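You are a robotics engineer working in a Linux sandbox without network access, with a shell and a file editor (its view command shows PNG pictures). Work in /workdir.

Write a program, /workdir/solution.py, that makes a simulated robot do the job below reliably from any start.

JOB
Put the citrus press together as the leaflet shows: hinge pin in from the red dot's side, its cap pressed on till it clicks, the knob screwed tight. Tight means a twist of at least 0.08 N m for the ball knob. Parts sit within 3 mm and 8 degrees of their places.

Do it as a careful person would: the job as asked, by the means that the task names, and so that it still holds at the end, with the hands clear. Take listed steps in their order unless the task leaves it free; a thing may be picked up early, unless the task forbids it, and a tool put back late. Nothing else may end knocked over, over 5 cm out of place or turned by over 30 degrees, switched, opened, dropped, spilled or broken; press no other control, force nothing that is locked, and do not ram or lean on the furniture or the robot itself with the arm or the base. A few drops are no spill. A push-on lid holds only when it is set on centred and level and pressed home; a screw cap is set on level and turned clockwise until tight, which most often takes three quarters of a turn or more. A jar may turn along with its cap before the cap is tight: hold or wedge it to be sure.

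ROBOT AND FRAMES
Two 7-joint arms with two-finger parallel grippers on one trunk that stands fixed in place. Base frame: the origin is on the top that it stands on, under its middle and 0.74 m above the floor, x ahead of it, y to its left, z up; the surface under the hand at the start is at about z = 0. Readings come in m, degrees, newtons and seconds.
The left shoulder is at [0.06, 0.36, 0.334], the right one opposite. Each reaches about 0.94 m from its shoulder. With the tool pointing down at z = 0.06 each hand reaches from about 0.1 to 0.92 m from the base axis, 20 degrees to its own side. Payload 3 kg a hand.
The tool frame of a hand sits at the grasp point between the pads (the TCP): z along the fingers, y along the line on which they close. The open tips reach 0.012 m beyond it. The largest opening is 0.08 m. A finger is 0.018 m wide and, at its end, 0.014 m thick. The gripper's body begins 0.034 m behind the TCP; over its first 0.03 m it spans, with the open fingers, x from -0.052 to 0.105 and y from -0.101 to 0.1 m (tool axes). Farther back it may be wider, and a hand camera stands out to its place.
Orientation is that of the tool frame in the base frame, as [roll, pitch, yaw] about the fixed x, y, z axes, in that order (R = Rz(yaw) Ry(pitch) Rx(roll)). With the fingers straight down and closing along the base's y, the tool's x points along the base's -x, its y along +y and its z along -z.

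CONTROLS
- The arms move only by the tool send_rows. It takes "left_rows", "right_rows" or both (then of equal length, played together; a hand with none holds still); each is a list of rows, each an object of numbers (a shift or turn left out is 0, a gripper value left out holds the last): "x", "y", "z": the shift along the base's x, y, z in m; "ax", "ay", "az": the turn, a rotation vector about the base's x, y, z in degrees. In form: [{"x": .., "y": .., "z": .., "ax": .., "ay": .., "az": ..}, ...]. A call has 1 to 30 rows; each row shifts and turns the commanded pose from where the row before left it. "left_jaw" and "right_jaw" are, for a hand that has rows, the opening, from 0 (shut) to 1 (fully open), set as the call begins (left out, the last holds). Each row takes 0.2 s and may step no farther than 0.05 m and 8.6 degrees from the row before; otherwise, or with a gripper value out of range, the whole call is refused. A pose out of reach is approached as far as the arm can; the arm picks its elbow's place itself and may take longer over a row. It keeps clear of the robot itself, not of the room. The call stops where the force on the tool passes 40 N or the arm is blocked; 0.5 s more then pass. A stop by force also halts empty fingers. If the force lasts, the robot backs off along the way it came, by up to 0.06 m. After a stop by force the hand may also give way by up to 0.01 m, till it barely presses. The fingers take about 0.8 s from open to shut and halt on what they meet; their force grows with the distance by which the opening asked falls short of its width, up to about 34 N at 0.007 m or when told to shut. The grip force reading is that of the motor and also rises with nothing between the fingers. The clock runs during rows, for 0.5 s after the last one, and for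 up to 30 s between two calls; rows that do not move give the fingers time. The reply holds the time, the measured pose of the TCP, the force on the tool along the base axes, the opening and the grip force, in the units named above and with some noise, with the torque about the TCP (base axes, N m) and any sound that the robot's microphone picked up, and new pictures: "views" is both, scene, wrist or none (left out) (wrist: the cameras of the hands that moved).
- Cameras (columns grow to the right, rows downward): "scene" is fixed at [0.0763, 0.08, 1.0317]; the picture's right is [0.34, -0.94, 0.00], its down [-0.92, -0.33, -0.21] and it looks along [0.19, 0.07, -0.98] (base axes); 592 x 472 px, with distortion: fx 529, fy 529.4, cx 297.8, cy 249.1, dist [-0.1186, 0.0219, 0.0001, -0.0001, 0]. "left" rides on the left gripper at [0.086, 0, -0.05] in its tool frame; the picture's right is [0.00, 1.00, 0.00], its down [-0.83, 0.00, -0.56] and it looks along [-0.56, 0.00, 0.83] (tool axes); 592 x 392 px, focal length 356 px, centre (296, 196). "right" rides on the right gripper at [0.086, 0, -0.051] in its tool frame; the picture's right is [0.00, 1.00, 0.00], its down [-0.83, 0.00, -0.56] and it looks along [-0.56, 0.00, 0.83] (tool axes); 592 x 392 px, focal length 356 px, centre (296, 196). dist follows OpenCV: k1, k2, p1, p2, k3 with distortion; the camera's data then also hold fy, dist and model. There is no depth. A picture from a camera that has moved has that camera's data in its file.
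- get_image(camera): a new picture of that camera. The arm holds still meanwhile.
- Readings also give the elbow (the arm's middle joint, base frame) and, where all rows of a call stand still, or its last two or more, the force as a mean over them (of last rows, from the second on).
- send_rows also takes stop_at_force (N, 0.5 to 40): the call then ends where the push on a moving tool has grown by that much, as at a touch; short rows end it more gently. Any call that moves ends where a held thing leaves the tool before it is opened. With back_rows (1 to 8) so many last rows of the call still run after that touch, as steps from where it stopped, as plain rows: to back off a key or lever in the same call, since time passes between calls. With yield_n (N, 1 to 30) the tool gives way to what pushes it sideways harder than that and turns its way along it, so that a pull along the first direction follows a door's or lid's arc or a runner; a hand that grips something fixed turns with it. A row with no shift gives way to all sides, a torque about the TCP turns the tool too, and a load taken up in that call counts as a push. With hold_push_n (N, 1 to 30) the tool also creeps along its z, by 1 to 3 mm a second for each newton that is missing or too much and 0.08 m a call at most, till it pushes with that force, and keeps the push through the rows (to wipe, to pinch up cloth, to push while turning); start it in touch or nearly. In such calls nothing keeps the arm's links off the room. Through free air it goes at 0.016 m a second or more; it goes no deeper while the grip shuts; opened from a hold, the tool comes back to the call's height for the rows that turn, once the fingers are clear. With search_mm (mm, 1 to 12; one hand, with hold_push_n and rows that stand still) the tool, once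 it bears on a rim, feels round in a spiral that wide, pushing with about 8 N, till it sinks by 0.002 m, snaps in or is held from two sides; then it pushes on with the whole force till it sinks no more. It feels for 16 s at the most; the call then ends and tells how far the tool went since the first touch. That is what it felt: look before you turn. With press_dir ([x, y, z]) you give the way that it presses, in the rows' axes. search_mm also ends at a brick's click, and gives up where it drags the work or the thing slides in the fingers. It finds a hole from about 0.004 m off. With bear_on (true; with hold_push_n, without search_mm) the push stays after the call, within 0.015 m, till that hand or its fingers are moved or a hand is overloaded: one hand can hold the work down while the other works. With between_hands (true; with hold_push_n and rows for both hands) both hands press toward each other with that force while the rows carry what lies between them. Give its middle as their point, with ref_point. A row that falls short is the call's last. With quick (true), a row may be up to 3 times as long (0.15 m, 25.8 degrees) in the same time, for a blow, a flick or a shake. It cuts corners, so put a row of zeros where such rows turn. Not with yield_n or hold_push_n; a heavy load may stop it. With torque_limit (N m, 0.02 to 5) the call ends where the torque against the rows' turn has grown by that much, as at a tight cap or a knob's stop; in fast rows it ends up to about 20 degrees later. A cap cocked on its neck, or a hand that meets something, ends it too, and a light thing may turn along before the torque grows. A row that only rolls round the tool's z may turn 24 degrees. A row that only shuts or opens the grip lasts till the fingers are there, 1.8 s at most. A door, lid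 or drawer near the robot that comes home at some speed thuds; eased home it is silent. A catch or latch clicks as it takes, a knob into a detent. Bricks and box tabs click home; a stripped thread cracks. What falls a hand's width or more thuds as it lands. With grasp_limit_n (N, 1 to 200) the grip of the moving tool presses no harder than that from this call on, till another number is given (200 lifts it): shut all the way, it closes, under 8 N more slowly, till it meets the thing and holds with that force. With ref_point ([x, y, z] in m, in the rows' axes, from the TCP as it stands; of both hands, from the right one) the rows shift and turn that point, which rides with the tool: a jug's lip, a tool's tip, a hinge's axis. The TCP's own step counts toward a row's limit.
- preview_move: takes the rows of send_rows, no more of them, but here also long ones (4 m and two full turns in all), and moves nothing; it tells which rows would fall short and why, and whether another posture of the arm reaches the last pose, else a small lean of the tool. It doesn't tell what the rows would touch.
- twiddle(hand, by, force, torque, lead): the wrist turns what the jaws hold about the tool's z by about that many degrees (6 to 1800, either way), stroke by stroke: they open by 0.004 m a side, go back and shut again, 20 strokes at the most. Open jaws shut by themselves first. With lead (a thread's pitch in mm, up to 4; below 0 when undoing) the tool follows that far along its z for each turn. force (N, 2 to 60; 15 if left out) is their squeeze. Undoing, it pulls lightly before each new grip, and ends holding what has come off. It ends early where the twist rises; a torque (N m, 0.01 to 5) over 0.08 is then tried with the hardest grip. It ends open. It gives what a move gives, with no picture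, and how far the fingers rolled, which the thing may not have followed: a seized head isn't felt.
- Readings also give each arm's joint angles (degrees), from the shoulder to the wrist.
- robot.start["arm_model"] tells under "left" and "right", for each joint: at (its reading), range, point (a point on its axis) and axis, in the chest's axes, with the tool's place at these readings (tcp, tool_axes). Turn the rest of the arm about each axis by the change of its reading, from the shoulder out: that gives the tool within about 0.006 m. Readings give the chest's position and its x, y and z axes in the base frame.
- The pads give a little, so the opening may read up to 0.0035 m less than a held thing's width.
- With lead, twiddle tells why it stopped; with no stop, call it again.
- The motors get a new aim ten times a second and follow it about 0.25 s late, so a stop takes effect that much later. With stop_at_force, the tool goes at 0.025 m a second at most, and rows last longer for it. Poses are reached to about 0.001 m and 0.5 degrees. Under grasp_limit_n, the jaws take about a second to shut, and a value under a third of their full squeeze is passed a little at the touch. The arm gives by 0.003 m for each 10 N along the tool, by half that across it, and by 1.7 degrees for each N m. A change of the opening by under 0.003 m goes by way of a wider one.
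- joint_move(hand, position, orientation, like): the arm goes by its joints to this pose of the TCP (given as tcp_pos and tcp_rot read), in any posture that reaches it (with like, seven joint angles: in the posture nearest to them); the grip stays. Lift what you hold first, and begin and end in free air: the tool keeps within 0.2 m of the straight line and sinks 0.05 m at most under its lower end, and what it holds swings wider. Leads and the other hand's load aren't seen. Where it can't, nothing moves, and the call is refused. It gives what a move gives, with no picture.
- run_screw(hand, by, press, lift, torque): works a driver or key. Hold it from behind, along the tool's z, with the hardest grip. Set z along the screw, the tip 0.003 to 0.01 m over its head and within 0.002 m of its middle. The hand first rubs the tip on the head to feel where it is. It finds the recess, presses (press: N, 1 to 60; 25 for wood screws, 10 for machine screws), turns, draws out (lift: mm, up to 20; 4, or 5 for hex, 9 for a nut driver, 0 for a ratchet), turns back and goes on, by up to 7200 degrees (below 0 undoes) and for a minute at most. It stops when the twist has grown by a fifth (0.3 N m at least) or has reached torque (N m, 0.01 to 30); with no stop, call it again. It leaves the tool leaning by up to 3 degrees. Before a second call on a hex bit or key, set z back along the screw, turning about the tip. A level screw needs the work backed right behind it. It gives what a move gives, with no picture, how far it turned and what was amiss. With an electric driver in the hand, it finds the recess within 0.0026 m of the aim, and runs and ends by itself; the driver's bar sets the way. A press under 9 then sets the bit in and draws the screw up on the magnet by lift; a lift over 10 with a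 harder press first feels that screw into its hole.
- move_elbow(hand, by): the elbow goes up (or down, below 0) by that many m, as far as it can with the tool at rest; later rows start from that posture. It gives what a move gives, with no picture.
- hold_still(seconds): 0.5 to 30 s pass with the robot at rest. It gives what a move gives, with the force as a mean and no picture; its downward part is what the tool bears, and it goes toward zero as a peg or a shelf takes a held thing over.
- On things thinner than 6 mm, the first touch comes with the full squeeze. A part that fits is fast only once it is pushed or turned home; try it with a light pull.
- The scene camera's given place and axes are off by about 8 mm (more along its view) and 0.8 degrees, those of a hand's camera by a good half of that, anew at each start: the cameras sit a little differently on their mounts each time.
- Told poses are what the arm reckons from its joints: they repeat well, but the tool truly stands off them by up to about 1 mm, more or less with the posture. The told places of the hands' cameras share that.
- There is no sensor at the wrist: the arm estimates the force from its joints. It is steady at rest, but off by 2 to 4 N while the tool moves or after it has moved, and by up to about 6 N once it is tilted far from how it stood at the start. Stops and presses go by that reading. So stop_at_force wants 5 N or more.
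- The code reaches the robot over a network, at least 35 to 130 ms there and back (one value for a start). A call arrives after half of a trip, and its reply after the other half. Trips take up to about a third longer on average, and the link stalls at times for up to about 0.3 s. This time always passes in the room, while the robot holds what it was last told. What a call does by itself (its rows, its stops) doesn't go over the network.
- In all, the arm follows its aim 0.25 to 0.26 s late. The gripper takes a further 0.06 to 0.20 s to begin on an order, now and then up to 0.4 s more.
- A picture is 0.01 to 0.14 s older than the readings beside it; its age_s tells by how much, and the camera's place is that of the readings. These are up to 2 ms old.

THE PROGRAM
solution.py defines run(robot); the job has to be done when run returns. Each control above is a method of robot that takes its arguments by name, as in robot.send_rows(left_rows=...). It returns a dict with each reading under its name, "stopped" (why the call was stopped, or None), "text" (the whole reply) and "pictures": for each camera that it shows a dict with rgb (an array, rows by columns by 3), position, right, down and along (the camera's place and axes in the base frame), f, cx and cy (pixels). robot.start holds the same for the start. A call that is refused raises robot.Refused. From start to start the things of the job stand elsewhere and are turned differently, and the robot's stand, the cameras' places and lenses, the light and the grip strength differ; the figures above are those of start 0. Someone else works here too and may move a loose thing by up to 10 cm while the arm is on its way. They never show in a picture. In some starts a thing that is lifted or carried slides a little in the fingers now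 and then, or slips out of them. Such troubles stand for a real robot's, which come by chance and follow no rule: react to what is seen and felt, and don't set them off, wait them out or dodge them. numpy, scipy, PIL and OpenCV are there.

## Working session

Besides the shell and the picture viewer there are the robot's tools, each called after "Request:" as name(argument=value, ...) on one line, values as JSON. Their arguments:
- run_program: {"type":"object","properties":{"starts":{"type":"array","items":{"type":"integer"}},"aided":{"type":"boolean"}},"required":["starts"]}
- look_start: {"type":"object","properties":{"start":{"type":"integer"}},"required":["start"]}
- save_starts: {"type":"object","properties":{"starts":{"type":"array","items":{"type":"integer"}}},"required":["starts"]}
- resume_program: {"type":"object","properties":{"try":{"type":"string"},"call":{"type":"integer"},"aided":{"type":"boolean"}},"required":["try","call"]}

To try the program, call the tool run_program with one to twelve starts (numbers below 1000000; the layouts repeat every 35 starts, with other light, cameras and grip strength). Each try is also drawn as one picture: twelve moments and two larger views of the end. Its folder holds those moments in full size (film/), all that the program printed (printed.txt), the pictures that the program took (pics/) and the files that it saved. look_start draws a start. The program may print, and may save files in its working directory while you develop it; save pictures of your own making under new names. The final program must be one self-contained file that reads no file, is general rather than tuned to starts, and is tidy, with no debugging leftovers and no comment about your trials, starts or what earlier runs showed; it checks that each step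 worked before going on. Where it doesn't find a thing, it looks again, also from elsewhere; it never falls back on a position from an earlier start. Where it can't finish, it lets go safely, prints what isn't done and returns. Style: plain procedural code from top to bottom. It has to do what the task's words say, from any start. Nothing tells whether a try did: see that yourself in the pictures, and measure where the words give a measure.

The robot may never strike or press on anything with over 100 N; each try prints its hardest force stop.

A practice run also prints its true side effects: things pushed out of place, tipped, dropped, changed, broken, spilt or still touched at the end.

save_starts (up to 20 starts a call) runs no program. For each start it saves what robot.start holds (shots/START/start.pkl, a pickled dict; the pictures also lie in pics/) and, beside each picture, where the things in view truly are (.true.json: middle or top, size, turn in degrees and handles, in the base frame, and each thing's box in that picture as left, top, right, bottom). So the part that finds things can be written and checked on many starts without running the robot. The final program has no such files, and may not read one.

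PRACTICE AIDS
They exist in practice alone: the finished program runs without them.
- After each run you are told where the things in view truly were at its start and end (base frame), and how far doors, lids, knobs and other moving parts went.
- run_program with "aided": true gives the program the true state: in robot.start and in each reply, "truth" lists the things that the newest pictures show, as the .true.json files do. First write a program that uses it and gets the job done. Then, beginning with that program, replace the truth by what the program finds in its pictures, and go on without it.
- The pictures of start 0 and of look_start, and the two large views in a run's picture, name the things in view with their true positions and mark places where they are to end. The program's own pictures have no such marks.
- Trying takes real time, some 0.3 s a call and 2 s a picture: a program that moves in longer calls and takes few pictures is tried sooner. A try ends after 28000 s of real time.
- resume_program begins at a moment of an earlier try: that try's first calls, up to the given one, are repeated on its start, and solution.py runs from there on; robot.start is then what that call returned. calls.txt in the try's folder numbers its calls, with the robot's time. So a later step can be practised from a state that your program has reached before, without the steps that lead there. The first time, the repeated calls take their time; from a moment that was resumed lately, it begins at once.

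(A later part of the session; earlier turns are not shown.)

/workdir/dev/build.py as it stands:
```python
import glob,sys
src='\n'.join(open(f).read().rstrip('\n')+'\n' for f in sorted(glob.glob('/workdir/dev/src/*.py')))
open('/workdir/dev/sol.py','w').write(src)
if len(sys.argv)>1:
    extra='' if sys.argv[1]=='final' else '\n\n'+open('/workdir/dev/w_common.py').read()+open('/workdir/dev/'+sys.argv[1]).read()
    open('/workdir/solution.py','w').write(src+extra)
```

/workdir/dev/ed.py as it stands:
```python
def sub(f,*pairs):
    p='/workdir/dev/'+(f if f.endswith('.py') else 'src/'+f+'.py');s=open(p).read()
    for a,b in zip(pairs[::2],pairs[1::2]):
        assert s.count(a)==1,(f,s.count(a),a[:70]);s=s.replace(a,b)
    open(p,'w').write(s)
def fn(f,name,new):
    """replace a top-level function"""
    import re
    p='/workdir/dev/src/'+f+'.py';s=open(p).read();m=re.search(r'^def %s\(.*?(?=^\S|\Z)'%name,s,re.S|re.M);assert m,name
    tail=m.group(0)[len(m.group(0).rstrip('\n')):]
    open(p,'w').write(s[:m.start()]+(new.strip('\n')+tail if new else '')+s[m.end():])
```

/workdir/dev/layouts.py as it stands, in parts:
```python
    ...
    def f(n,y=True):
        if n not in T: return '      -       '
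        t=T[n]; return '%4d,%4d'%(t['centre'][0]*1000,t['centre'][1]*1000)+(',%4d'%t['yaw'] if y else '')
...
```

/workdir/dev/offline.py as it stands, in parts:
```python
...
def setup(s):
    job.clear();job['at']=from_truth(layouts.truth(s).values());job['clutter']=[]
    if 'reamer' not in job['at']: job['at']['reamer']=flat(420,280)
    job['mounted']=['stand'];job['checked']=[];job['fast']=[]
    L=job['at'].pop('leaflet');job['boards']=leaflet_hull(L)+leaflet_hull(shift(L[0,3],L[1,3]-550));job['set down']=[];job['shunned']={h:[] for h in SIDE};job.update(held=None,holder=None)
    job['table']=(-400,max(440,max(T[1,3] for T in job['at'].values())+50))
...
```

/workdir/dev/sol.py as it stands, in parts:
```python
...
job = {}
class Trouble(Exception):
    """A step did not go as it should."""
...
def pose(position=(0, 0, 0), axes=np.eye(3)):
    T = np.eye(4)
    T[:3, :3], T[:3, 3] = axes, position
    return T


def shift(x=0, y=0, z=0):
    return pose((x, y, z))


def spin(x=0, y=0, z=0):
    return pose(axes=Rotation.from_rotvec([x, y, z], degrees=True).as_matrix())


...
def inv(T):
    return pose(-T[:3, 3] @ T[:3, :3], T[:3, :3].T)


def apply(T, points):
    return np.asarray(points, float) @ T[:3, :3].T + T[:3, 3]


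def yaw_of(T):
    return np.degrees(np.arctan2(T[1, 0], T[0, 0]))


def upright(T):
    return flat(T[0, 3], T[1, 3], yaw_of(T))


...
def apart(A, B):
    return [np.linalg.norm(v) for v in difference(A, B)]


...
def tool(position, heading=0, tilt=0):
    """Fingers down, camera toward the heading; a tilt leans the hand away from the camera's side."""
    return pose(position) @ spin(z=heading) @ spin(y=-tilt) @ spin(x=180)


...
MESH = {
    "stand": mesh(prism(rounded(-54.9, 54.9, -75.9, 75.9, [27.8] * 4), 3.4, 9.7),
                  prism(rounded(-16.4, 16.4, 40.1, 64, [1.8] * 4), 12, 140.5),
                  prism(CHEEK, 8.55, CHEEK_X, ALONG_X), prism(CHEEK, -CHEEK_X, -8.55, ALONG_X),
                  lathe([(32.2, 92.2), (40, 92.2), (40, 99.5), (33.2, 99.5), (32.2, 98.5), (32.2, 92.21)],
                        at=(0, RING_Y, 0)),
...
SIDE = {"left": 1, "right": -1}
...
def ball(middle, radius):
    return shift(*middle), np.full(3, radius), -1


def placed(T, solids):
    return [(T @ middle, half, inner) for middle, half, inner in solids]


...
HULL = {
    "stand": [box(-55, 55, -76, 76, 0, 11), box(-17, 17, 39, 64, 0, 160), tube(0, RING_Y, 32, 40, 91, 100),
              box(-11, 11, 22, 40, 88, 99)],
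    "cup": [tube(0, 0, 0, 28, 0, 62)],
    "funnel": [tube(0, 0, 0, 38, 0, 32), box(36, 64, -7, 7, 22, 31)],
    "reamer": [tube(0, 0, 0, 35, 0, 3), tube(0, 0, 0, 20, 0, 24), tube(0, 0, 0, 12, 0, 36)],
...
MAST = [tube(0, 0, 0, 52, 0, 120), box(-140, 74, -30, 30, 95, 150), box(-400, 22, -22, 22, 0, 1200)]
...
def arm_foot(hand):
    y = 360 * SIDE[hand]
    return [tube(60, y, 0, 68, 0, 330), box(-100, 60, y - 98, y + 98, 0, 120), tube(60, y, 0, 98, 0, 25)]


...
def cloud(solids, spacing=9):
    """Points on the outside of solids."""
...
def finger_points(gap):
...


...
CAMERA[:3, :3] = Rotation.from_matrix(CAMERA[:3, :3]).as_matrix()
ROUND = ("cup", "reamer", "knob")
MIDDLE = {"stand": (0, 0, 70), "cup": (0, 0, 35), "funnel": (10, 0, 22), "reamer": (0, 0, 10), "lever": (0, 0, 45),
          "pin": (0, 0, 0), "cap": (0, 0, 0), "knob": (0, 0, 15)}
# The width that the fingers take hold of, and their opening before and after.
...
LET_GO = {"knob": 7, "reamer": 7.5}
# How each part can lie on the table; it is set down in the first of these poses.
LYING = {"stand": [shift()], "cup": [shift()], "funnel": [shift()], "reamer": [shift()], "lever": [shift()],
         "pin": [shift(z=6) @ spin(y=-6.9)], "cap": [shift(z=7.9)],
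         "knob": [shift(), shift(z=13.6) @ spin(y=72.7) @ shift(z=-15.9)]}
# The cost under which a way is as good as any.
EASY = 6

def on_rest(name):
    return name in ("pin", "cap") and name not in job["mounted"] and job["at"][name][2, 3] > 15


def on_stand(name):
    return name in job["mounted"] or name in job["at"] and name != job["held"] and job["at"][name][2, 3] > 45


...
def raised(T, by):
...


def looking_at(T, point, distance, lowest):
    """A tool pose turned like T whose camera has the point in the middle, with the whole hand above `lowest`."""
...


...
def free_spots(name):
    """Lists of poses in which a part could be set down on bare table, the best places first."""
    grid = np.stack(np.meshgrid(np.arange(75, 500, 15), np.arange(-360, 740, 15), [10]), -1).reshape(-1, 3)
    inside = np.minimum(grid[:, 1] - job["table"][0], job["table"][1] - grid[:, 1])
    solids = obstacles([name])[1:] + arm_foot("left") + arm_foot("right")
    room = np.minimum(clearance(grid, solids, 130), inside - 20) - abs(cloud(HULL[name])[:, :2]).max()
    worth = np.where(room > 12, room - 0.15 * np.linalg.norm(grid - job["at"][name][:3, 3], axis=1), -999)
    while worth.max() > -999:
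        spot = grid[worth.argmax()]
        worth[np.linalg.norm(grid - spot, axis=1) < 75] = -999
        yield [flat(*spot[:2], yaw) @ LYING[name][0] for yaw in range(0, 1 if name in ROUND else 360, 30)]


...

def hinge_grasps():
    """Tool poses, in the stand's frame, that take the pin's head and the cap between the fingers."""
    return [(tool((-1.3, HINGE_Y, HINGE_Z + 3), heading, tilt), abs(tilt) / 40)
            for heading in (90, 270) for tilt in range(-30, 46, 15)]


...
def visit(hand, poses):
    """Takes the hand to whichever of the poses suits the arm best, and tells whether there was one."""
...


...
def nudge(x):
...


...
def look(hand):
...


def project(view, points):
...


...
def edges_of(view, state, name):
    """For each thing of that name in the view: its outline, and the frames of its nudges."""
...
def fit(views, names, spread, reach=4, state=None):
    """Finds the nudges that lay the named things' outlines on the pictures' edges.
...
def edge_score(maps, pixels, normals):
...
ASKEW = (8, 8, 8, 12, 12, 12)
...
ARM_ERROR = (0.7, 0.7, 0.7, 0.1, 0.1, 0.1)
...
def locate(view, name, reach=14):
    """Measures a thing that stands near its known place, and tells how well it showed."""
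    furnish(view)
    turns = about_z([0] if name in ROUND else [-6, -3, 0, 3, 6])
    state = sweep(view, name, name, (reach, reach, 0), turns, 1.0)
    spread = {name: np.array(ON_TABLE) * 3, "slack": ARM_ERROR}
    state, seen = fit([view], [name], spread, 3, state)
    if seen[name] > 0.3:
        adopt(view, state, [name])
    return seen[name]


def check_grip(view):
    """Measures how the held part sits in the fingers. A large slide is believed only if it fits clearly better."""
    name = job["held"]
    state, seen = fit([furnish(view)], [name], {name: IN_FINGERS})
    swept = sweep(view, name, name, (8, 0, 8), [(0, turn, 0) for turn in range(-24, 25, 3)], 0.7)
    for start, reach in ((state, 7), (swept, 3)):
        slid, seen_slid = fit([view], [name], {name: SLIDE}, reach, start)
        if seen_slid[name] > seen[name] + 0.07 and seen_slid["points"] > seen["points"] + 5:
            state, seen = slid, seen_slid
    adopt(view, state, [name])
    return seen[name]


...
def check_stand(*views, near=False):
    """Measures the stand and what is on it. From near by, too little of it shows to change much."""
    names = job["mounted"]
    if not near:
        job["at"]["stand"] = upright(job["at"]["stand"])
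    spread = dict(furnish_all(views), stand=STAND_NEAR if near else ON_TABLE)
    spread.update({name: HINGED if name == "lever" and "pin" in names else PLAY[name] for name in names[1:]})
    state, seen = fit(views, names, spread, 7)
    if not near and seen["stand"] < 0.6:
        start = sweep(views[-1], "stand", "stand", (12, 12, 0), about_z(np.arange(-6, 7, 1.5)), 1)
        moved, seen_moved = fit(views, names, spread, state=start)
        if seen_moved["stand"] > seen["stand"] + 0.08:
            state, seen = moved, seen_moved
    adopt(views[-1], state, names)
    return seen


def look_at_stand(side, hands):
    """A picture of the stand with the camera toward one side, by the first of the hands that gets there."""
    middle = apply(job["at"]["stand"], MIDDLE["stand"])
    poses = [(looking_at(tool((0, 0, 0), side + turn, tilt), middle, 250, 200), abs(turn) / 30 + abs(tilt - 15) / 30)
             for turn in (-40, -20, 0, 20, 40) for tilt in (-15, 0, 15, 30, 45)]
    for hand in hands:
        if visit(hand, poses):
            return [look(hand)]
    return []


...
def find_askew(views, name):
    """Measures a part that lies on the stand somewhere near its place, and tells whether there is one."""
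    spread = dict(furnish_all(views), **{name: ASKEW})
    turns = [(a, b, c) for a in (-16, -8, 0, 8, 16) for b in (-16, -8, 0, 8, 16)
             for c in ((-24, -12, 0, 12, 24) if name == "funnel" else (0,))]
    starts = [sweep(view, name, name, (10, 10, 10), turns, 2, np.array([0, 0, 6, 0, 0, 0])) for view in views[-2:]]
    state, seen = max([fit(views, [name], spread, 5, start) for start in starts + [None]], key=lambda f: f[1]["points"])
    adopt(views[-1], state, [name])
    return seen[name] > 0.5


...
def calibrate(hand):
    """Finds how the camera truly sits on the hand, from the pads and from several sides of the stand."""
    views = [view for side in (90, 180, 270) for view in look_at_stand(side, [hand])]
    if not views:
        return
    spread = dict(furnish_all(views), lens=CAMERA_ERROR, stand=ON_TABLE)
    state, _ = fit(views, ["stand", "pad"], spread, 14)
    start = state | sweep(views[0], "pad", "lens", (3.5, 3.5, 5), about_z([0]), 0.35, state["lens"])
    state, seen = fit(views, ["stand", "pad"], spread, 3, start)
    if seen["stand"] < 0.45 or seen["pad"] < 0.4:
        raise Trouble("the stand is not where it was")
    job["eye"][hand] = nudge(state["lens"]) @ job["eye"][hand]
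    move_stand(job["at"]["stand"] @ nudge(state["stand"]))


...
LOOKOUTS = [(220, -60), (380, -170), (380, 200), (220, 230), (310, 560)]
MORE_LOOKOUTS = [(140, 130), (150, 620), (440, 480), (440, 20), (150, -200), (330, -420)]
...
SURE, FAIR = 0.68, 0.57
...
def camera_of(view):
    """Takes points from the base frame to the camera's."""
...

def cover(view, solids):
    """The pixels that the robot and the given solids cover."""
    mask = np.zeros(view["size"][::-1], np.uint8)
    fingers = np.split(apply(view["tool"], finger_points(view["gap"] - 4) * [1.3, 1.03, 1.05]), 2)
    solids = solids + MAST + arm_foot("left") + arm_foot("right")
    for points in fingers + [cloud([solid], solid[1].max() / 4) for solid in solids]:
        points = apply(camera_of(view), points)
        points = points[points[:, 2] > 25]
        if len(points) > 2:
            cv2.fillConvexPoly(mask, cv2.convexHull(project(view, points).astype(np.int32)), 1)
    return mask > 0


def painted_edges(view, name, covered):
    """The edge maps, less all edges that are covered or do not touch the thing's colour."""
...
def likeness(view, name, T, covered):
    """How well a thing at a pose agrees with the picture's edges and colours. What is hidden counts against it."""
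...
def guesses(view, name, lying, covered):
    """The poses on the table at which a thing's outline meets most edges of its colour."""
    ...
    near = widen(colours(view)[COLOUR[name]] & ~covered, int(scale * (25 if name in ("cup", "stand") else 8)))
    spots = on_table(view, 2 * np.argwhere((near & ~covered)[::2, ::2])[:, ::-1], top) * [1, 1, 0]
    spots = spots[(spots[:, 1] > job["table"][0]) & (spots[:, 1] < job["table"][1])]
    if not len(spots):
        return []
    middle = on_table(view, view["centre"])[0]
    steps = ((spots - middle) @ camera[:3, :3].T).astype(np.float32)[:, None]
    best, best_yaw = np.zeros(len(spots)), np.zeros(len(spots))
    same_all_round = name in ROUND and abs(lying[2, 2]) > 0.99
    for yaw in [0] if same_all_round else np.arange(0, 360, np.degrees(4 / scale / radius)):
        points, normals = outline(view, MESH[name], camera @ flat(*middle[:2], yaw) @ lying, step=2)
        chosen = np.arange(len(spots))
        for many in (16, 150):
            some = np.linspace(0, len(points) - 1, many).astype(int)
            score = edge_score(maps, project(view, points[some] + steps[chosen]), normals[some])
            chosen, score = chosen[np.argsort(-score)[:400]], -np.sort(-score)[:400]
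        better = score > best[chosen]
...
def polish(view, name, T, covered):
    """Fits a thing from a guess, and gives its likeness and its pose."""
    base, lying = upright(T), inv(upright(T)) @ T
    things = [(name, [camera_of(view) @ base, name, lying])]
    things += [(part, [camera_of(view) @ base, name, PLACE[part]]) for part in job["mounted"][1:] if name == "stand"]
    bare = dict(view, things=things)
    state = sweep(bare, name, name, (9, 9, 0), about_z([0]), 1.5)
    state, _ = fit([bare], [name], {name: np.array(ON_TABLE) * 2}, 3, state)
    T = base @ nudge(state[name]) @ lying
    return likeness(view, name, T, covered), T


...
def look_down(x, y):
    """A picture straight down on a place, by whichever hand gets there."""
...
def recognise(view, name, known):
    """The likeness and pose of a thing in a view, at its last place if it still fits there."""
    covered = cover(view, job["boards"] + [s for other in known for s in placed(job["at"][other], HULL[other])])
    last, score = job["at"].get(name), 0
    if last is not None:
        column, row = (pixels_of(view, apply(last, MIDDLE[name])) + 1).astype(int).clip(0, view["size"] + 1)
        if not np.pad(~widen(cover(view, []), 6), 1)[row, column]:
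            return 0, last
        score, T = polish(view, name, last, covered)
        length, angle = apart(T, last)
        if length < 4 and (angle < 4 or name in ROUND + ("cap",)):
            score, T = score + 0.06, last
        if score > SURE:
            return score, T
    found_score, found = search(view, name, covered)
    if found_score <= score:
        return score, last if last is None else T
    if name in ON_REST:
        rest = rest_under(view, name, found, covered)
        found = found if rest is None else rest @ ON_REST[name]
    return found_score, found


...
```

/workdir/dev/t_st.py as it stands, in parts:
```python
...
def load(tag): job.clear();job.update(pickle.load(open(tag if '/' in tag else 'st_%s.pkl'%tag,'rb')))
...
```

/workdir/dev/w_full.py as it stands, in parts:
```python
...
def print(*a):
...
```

```bash
cd /workdir/dev && cat ed.py && cat > t_dv.py <<'E'
import pickle,glob,cv2,numpy as np,sys
rows=[]
for d in sorted(glob.glob('/workdir/runs/042_*')):
    for e in pickle.load(open(d+'/drops.pkl','rb')):
        if e['name'] in sys.argv[1:]:
            ims=[cv2.imread(d+'/'+v['file'])[116:276,196:396] for v in e['near']]+[np.zeros((160,200,3),np.uint8)]*3
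            r=np.hstack(ims[:3]);cv2.putText(r,d[-7:]+e['name']+' %d'%e['truth']['tilt'],(2,12),0,.45,(255,255,0),1);rows.append(r)
rows+=[rows[0]*0]*(-len(rows)%3)
cv2.imwrite('m1.png',np.vstack([np.hstack(rows[i:i+3]) for i in range(0,len(rows),3)]))
E
python3 t_dv.py pin cap knob lever
```

```text
def sub(f,*pairs):
    p='/workdir/dev/'+(f if f.endswith('.py') else 'src/'+f+'.py');s=open(p).read()
    for a,b in zip(pairs[::2],pairs[1::2]):
        assert s.count(a)==1,(f,s.count(a),a[:70]);s=s.replace(a,b)
    open(p,'w').write(s)
def fn(f,name,new):
    """replace a top-level function"""
    import re
    p='/workdir/dev/src/'+f+'.py';s=open(p).read();m=re.search(r'^def %s\(.*?(?=^\S|\Z)'%name,s,re.S|re.M);assert m,name
    tail=m.group(0)[len(m.group(0).rstrip('\n')):]
    open(p,'w').write(s[:m.start()]+(new.strip('\n')+tail if new else '')+s[m.end():])
```

View /workdir/dev/m1.png

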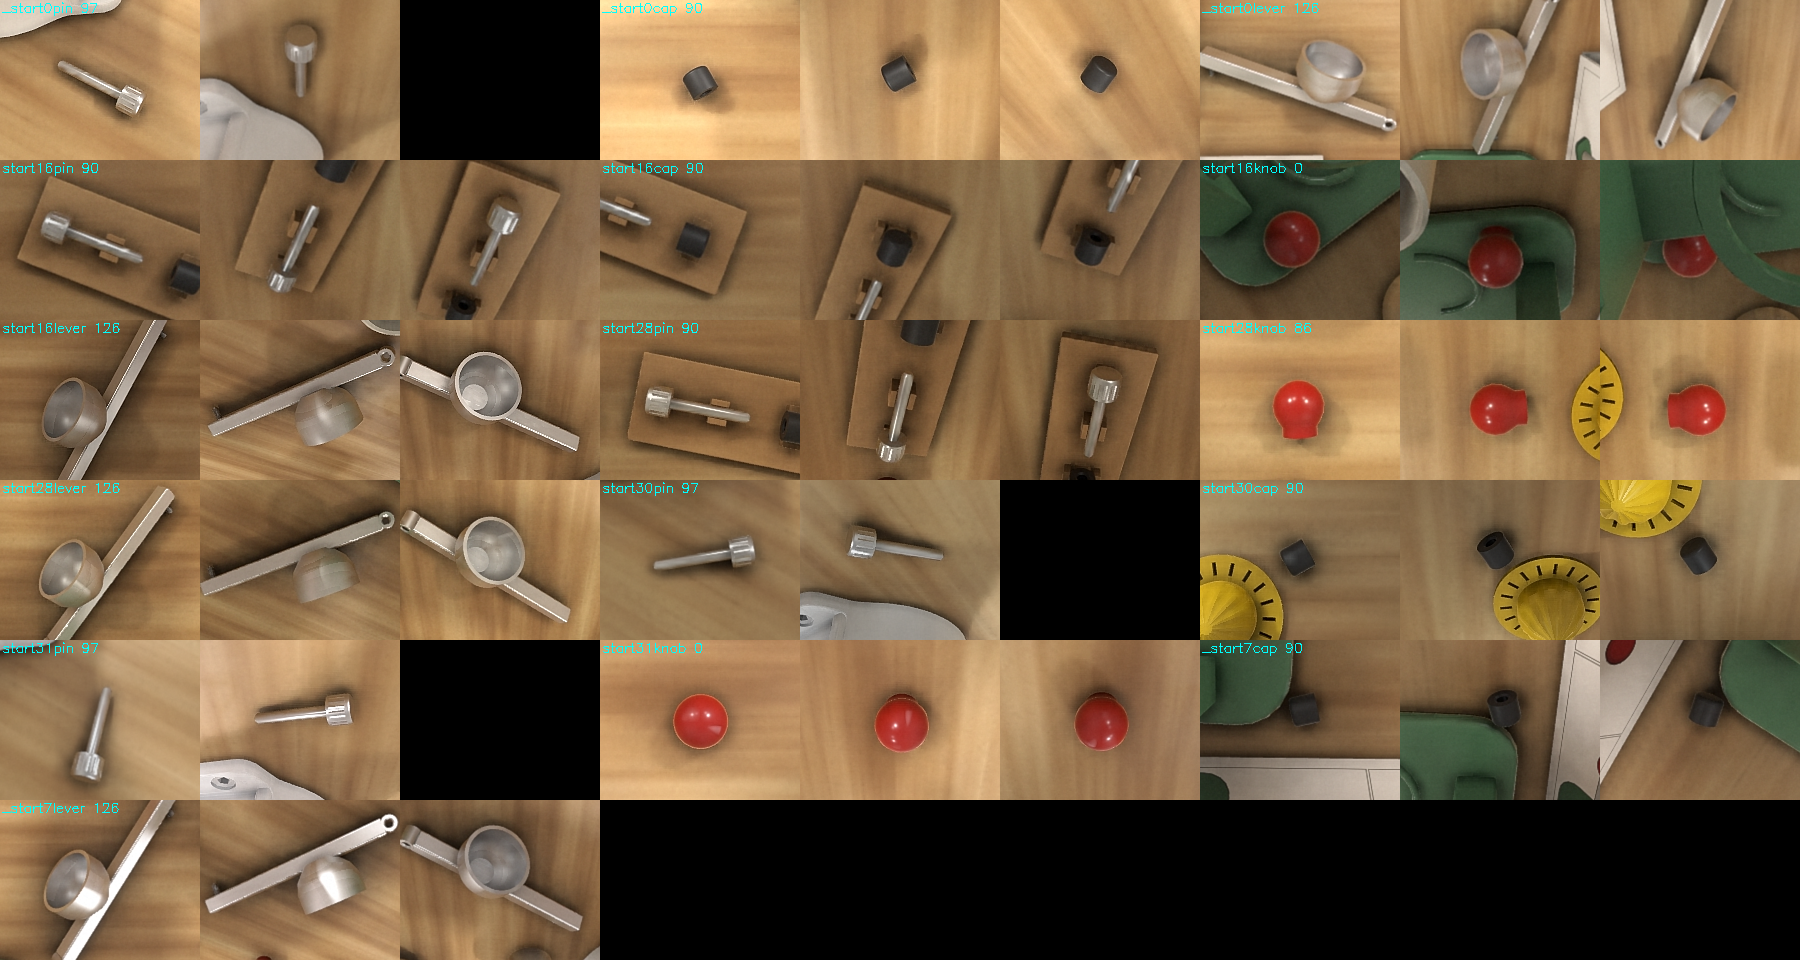

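```bash
cd /workdir/dev && python3 - <<'E'
from ed import *
fn('g_fit','sweep','''
def sweep(views, name, key, reach, turns, step, around=np.zeros(6)):
    """The nudge under which a thing's outlines meet most edges, from a grid of shifts and a list of turns."""
    axes = [np.arange(-(r // step), r // step + 1) * step for r in reach]
    shifts = np.stack(np.meshgrid(*axes), -1).reshape(-1, 3)
    best, top = around, 0
    for turn in turns:
        score = np.zeros(len(shifts))
        for view in views:
            for points, normals, frames in edges_of(view, {key: around + (0, 0, 0, *turn)}, name):
                every = len(points) // 250 + 1
                pixels = project(view, points[::every] + (shifts @ frames[key][:3, :3].T)[:, None])
                score += edge_score(edge_maps(view), pixels, normals[::every]) * min(1, len(points) / 30)
        score *= 1 - 0.1 * np.linalg.norm(shifts, axis=1) / max(reach)
        if score.max() > top:
            best, top = around + (*shifts[score.argmax()], *turn), score.max()
    return {key: best}
''')
sub('h_see','sweep(view, name, name, (reach','sweep([view], name, name, (reach','sweep(view, name, name, (8, 0, 8)','sweep([view], name, name, (8, 0, 8)',
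 'sweep(views[-1], "stand"','sweep(views[-1:], "stand"','sweep(views[0], "pad"','sweep(views[:1], "pad"',
 '''    starts = [sweep(view, name, name, (10, 10, 10), turns, 2, np.array([0, 0, 6, 0, 0, 0])) for view in views[-2:]]
    state, seen = max([fit(views, [name], spread, 5, start) for start in starts + [None]], key=lambda f: f[1]["points"])
''','''    swept = sweep(views[-3:], name, name, (10, 10, 10), turns, 2, np.array([0, 0, 6, 0, 0, 0]))
    state, seen = max([fit(views, [name], spread, 5, start) for start in (swept, None)], key=lambda f: f[1]["points"])
''')
fn('h_see','look_at_stand','''
def look_from(side, tilt, point, distance, lowest, hands):
    """A picture of a point with the camera toward one side, by the first of the hands that gets there."""
    poses = [(looking_at(tool((0, 0, 0), side + turn, tilt + more), point, distance, lowest), np.hypot(turn, more) / 25)
             for turn in (-40, -20, 0, 20, 40) for more in (-30, -15, 0, 15, 30)]
    for hand in hands:
        if visit(hand, poses):
            return [look(hand)]
    return []


def look_at_stand(side, hands):
    return look_from(side, 15, apply(job["at"]["stand"], MIDDLE["stand"]), 250, 200, hands)
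''')
sub('i_find','sweep(bare, name','sweep([bare], name','same_all_round = name in ROUND and abs(lying[2, 2]) > 0.99','same_all_round = name in AXIS and abs(lying[2, AXIS[name]]) > 0.99')
fn('i_find','search','''
def search(view, name, covered, lyings):
    """Likenesses and poses of a thing that lies in one of the given ways, the best first."""
    poses = [T for lying in lyings for T in guesses(view, name, lying, covered)]
    if name in ("lever", "pin"):
        poses += [upright(T) @ spin(z=180) @ inv(upright(T)) @ T for T in poses]
    return sorted([(0, None)] + [polish(view, name, T, covered) for T in poses], key=lambda found: -found[0])
''')
sub('i_find','found_score, found = search(view, name, covered)','found_score, found = search(view, name, covered, [LYING[name]])[0]')
sub('e_grasps','''ROUND = ("cup", "reamer", "knob")
''','''ROUND = ("cup", "reamer", "knob")
AXIS = {"cup": 2, "reamer": 2, "knob": 2, "pin": 0, "cap": 0}
''','''# How each part can lie on the table; it is set down in the first of these poses.
LYING = {"stand": [shift()], "cup": [shift()], "funnel": [shift()], "reamer": [shift()], "lever": [shift()],
         "pin": [shift(z=6) @ spin(y=-6.9)], "cap": [shift(z=7.9)],
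         "knob": [shift(), shift(z=13.6) @ spin(y=72.7) @ shift(z=-15.9)]}
''','''# How each part is set down on the table, and by how much it may be turned about its y axis after a fall.
LYING = dict(dict.fromkeys(MIDDLE, shift()), pin=shift(z=6) @ spin(y=-6.9), cap=shift(z=7.9))
TUMBLED = {"cup": (88, 180), "funnel": (180,), "reamer": (133,), "lever": (126, -126), "pin": (90,), "cap": (90, -90),
           "knob": (75, 105, 135, 180)}
''','LYING[name][0] for yaw','LYING[name] for yaw','''def on_rest(name):
    return name in ("pin", "cap") and name not in job["mounted"] and job["at"][name][2, 3] > 15


def on_stand(name):
    return name in job["mounted"] or name in job["at"] and name != job["held"] and job["at"][name][2, 3] > 45
''','''def bottom(name, T):
    return apply(T, MESH[name]["points"])[:, 2].min()


def lean(name, T):
    """By how many degrees a part is turned out of the way in which it is set down."""
    return abs(np.ptp(np.degrees(np.arccos(np.clip([P[2, AXIS.get(name, 2)] for P in (T, LYING[name])], -1, 1)))))


def on_rest(name):
    return name in ("pin", "cap") and name not in job["mounted"] + list(job["fallen"]) and job["at"][name][2, 3] > 15


def on_stand(name):
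    return name in job["mounted"] or name in job["at"] and name != job["held"] and bottom(name, job["at"][name]) > 45
''')
s=open('src/i_find.py').read()
new='''
# ---------------------------------------------------------------- finding a part that has fallen

def lyings(name):
    turned = [spin(y=angle) @ shift(*-np.array(MIDDLE[name])) for angle in TUMBLED[name]]
    return [LYING[name]] + [raised(T, -bottom(name, T)) for T in turned]


def cover_around(view, name):
    """The pixels that other things cover, less the rest and the stand's plate, on which a part may lie."""
    solids = [solid for other, T in job["at"].items() if other not in (name, "rest")
              for solid in placed(T, HULL[other][other == "stand":])]
    return cover(view, job["boards"] + solids)


def settle(views, name, T, covers):
    """Fits a part that may lie raised and askew to several views, and gives its likeness and its pose."""
    middle = pose(apply(T, MIDDLE[name]))
    bare = [dict(view, things=[(name, [camera_of(view), "slack %d" % i, middle, name, inv(middle) @ T])],
                 edge_maps=painted_edges(view, name, covers[i])) for i, view in enumerate(views)]
    spread = {name: ASKEW, **{"slack %d" % i: ARM_ERROR for i in range(len(views))}}
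    turns = [(a, b, 0) for a in (-14, 0, 14) for b in (-14, 0, 14)]
    swept = sweep(bare, name, name, (6, 6, 12), turns, 1.5, np.array([0, 0, 9, 0, 0, 0]))
    state, seen = fit(bare, [name], spread, 5, swept)
    T = middle @ nudge(state[name]) @ inv(middle) @ T
    return (np.mean([likeness(view, name, T, covers[i]) for i, view in enumerate(views)]) + seen[name]) / 2, T


def judge(views, name, near):
    """The likeness and pose of a part near a point. The first view is from above."""
    covers = [cover_around(view, name) for view in views]
    far = ~cover(views[0], [ball(near, 30 + abs(MESH[name]["points"]).max())], False)
    starts = [T for lying in lyings(name) for score, T in search(views[0], name, covers[0] | far, [lying])[:2] if score]
    if name == "cap":
        starts += [T @ spin(z=180) for T in starts]
    return max([(0, None)] + [settle(views, name, T, covers) for T in starts], key=lambda found: found[0])


def study(name, T):
    """Looks closely at what may be the part, from above and from two sides, and tells whether it is."""
    middle, distance = apply(T, MIDDLE[name]), 160 + 1.8 * abs(MESH[name]["points"]).max()
    views = []
    for side, tilt in [(180, 34)] + [(yaw_of(T) + turn, 0) for turn in (0, 180, 90, 270)]:
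        views += look_from(side, tilt, middle, distance, 90, sorted(SIDE, key=parked)) if len(views) < 3 else []
    score, T = judge(views, name, middle) if views else (0, None)
    if score > 0.5:
        job["at"][name] = T
    return score > 0.5


def hunt(name):
    """Looks for a part in any pose, from where it was last. The longer that takes, the less likeness will do."""
    x, y = job["fallen"][name]
    found = [(0, None)]
    for count, spot in enumerate([(np.clip(x + 40, 150, 440), y)] + sorted(LOOKOUTS + MORE_LOOKOUTS, key=lambda spot: np.hypot(spot[0] - x, spot[1] - y))):
        for view in look_down(*spot):
            found.append(search(view, name, cover_around(view, name), lyings(name))[0])
        score, T = max(found, key=lambda each: each[0])
        if score > FAIR - 0.025 * count:
            if study(name, T):
                return
            found = [each for each in found if not each[0] or apart(each[1], T)[0] > 30]
    raise Trouble("the %s cannot be found" % name)
'''
open('src/i_lost.py','w').write(new)
sub('i_find','''def cover(view, solids):
    """The pixels that the robot and the given solids cover."""
    mask = np.zeros(view["size"][::-1], np.uint8)
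    fingers = np.split(apply(view["tool"], finger_points(view["gap"] - 4) * [1.3, 1.03, 1.05]), 2)
    solids = solids + MAST + arm_foot("left") + arm_foot("right")
    for points in fingers + [cloud([solid], solid[1].max() / 4) for solid in solids]:
''','''def cover(view, solids):
    """The pixels that the robot and the given solids cover."""
    mask = np.zeros(view["size"][::-1], np.uint8)
    fingers = np.split(apply(view["tool"], finger_points(view["gap"] - 4) * [1.3, 1.03, 1.05]), 2)
    solids = solids + MAST + arm_foot("left") + arm_foot("right")
    for points in fingers + [cloud([solid], solid[1].max() / 4) for solid in solids]:
''')
sub('i_lost','''    far = ~cover(views[0], [ball(near, 30 + abs(MESH[name]["points"]).max())], False)
''','''    far = ~cover(views[0], [ball(near, 30 + abs(MESH[name]["points"]).max())])
''')
sub('offline.py',"job['mounted']=['stand'];","job['mounted']=['stand'];job['fallen']={};")
E
cat > t_lost.py <<'E'
import pickle,glob,sys,time
from sol import *
import sol
def load(d,v):
    rgb=cv2.imread(d+'/'+v['file'])[:,:,::-1].astype(np.float32);soft=cv2.GaussianBlur(rgb,(0,0),.7);r,g,b=cv2.split(soft)
    return dict(v,rgb=rgb,layers=cv2.merge([soft.mean(2),1.5*(r-g),1.2*(g-b)]))
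_s=sol.settle;ALL=[]
def settle(*a): r=_s(*a);ALL.append(r);return r
sol.settle=settle
def desc(n,T): return '%s ax%s'%(np.round(apply(T,MIDDLE[n])).astype(int),np.round(T[:3,AXIS.get(n,2)],2))
for d in sorted(glob.glob('/workdir/runs/042_*')):
    for e in pickle.load(open(d+'/drops.pkl','rb')):
        n=e['name']
        if n not in sys.argv[1:]: continue
        job.clear();job.update(e['job'],fallen={n:0});t0=time.process_time();c=np.array(e['truth']['centre'])*1e3
        v=load(d,e['top'][-1]);s,T=search(v,n,cover_around(v,n),lyings(n))[0];t1=time.process_time()
        ALL.clear();s2,T2=judge([load(d,v) for v in e['near']],n,c)
        k=AXIS.get(n,2);other=max([0]+[a for a,B in ALL if B[:3,k]@T2[:3,k]<.9])
        print(d[-7:],n,'truth',c.astype(int),e['truth']['tilt'],'| top %.2f off %.0f (%.0fs)'%(s,np.linalg.norm((apply(T,MIDDLE[n])-c)[:2]),t1-t0),'| near %.2f next %.2f'%(s2,other),desc(n,T2),'tilt %.0f bottom %.1f'%(np.degrees(np.arccos(T2[2,k])),bottom(n,T2)),'%.0fs'%(time.process_time()-t1),flush=True)
E
python3 build.py; (python3 t_lost.py pin cap knob > f1.txt 2>&1 & python3 t_lost.py lever cup funnel reamer > f2.txt 2>&1; wait); cat f1.txt f2.txt
```

```text
_start0 pin truth [ 113 -250    6] 97 | top 0.65 off 1 (1s) | near 0.61 next 0.35 [ 113 -250    6] ax[-0.01  0.99  0.12] tilt 83 bottom -0.5 1s
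_start0 cap truth [  77 -111    8] 90 | top 0.82 off 1 (0s) | near 0.88 next 0.81 [  77 -110    8] ax[ 0.87  0.49 -0.01] tilt 91 bottom 0.2 2s
start16 pin truth [ 263 -104   20] 90 | top 0.79 off 1 (1s) | near 0.61 next 0.32 [ 264 -104   19] ax[-0.35 -0.93  0.03] tilt 88 bottom 11.8 2s
start16 cap truth [282 -57  20] 90 | top 0.78 off 1 (0s) | near 0.83 next 0.74 [283 -57  20] ax[-0.36 -0.93  0.01] tilt 89 bottom 11.6 2s
start16 knob truth [398 136  27] 0 | top 0.76 off 1 (0s) | near 0.65 next 0.58 [399 137  28] ax[-0.04 -0.06  1.  ] tilt 4 bottom 12.0 3s
start28 pin truth [372  -7  20] 90 | top 0.76 off 1 (1s) | near 0.70 next 0.42 [372  -7  19] ax[-0.19 -0.98  0.04] tilt 87 bottom 11.5 2s
start28 knob truth [159 -79  14] 86 | top 0.83 off 0 (0s) | near 0.85 next 0.76 [159 -79  14] ax[-0.99 -0.05  0.1 ] tilt 84 bottom 0.4 3s
start30 pin truth [ 139 -254    6] 97 | top 0.77 off 0 (1s) | near 0.63 next 0.39 [ 140 -253    6] ax[-0.61  0.78  0.14] tilt 82 bottom -0.3 2s
start30 cap truth [403  -8   8] 90 | top 0.87 off 1 (0s) | near 0.85 next 0.77 [403  -7   8] ax[-0.5   0.87  0.  ] tilt 90 bottom 0.0 2s
start31 pin truth [ 101 -215    6] 97 | top 0.68 off 3 (1s) | near 0.58 next 0.33 [ 101 -215    6] ax[0.96 0.27 0.11] tilt 83 bottom 0.3 2s
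start31 knob truth [ 329 -105   15] 0 | top 0.88 off 0 (1s) | near 0.84 next 0.68 [ 329 -105   15] ax[-0.01  0.    1.  ] tilt 0 bottom 0.1 3s
_start7 cap truth [440 140   8] 90 | top 0.66 off 1 (0s) | near 0.79 next 0.72 [440 139   8] ax[-0.2   0.98 -0.02] tilt 91 bottom 0.0 2s
_start0 lever truth [451 273  19] 126 | top 0.69 off 12 (4s) | near 0.64 next 0.35 [462 270  10] ax[ 0.76 -0.27 -0.59] tilt 126 bottom -0.8 11s
_start0 reamer truth [426 -41  18] 0 | top 0.78 off 3 (0s) | near 0.81 next 0.32 [427 -40   9] ax[-0. -0.  1.] tilt 0 bottom -1.0 3s
_start0 funnel truth [153 192  16] 0 | top 0.82 off 2 (4s) | near 0.77 next 0.65 [152 190  22] ax[-0.  0.  1.] tilt 0 bottom 0.1 16s
_start0 cup truth [228 379  31] 0 | top 0.94 off 1 (1s) | near 0.66 next 0.49 [227 379  35] ax[-0. -0.  1.] tilt 0 bottom -0.2 3s
start16 lever truth [198 184  19] 126 | top 0.83 off 11 (3s) | near 0.77 next 0.30 [203 195  10] ax[ 0.37  0.72 -0.59] tilt 126 bottom -0.4 11s
start16 reamer truth [ 400 -157   18] 0 | top 0.88 off 0 (0s) | near 0.85 next 0.37 [ 400 -157   10] ax[-0. -0.  1.] tilt 0 bottom -0.4 3s
start16 cup truth [326 215  27] 88 | top 0.92 off 3 (1s) | near 0.84 next 0.26 [322 213  28] ax[-0.87 -0.5   0.03] tilt 88 bottom 0.8 5s
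start28 lever truth [232 174  19] 126 | top 0.75 off 12 (3s) | near 0.77 next 0.30 [239 184  11] ax[ 0.47  0.66 -0.59] tilt 126 bottom 0.3 8s
start28 reamer truth [270 -89  18] 0 | top 0.88 off 1 (0s) | near 0.84 next 0.35 [270 -90  10] ax[ 0. -0.  1.] tilt 0 bottom 0.1 3s
start28 funnel truth [393 425  16] 0 | top 0.88 off 4 (4s) | near 0.76 next 0.62 [396 425  22] ax[-0. -0.  1.] tilt 0 bottom 0.1 13s
start28 cup truth [270 346  31] 0 | top 0.96 off 0 (1s) | near 0.74 next 0.55 [270 346  35] ax[-0. -0.  1.] tilt 0 bottom 0.2 3s
start30 reamer truth [496 -90  18] 0 | top 0.87 off 1 (0s) | near 0.84 next 0.33 [495 -90  10] ax[ 0. -0.  1.] tilt 0 bottom -0.1 2s
start30 funnel truth [335 277  16] 0 | top 0.83 off 4 (3s) | near 0.62 next 0.45 [335 280  22] ax[ 0. -0.  1.] tilt 0 bottom -0.1 11s
start30 cup truth [226 401  27] 88 | top 0.93 off 4 (1s) | near 0.75 next 0.23 [226 405  27] ax[-0.11  0.99  0.04] tilt 88 bottom 0.4 3s
start31 reamer truth [238 -24  18] 0 | top 0.88 off 0 (0s) | near 0.82 next 0.34 [238 -24  10] ax[ 0. -0.  1.] tilt 0 bottom -0.5 3s
start31 funnel truth [403 400  16] 0 | top 0.86 off 4 (4s) | near 0.74 next 0.63 [405 397  22] ax[-0.  0.  1.] tilt 0 bottom -0.2 15s
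start31 cup truth [121 136  31] 0 | top 0.93 off 1 (1s) | near 0.82 next 0.61 [121 136  35] ax[-0.  0.  1.] tilt 0 bottom -0.1 4s
_start7 lever truth [217 207  19] 126 | top 0.71 off 12 (3s) | near 0.77 next 0.33 [223 218  11] ax[ 0.43  0.69 -0.58] tilt 126 bottom 0.1 10s
_start7 reamer truth [176 -56  18] 0 | top 0.84 off 1 (0s) | near 0.81 next 0.35 [176 -57  10] ax[0. 0. 1.] tilt 0 bottom -0.2 3s
_start7 funnel truth [279 344  16] 0 | top 0.86 off 4 (3s) | near 0.75 next 0.47 [283 344  22] ax[-0.  0.  1.] tilt 0 bottom -0.1 13s
```

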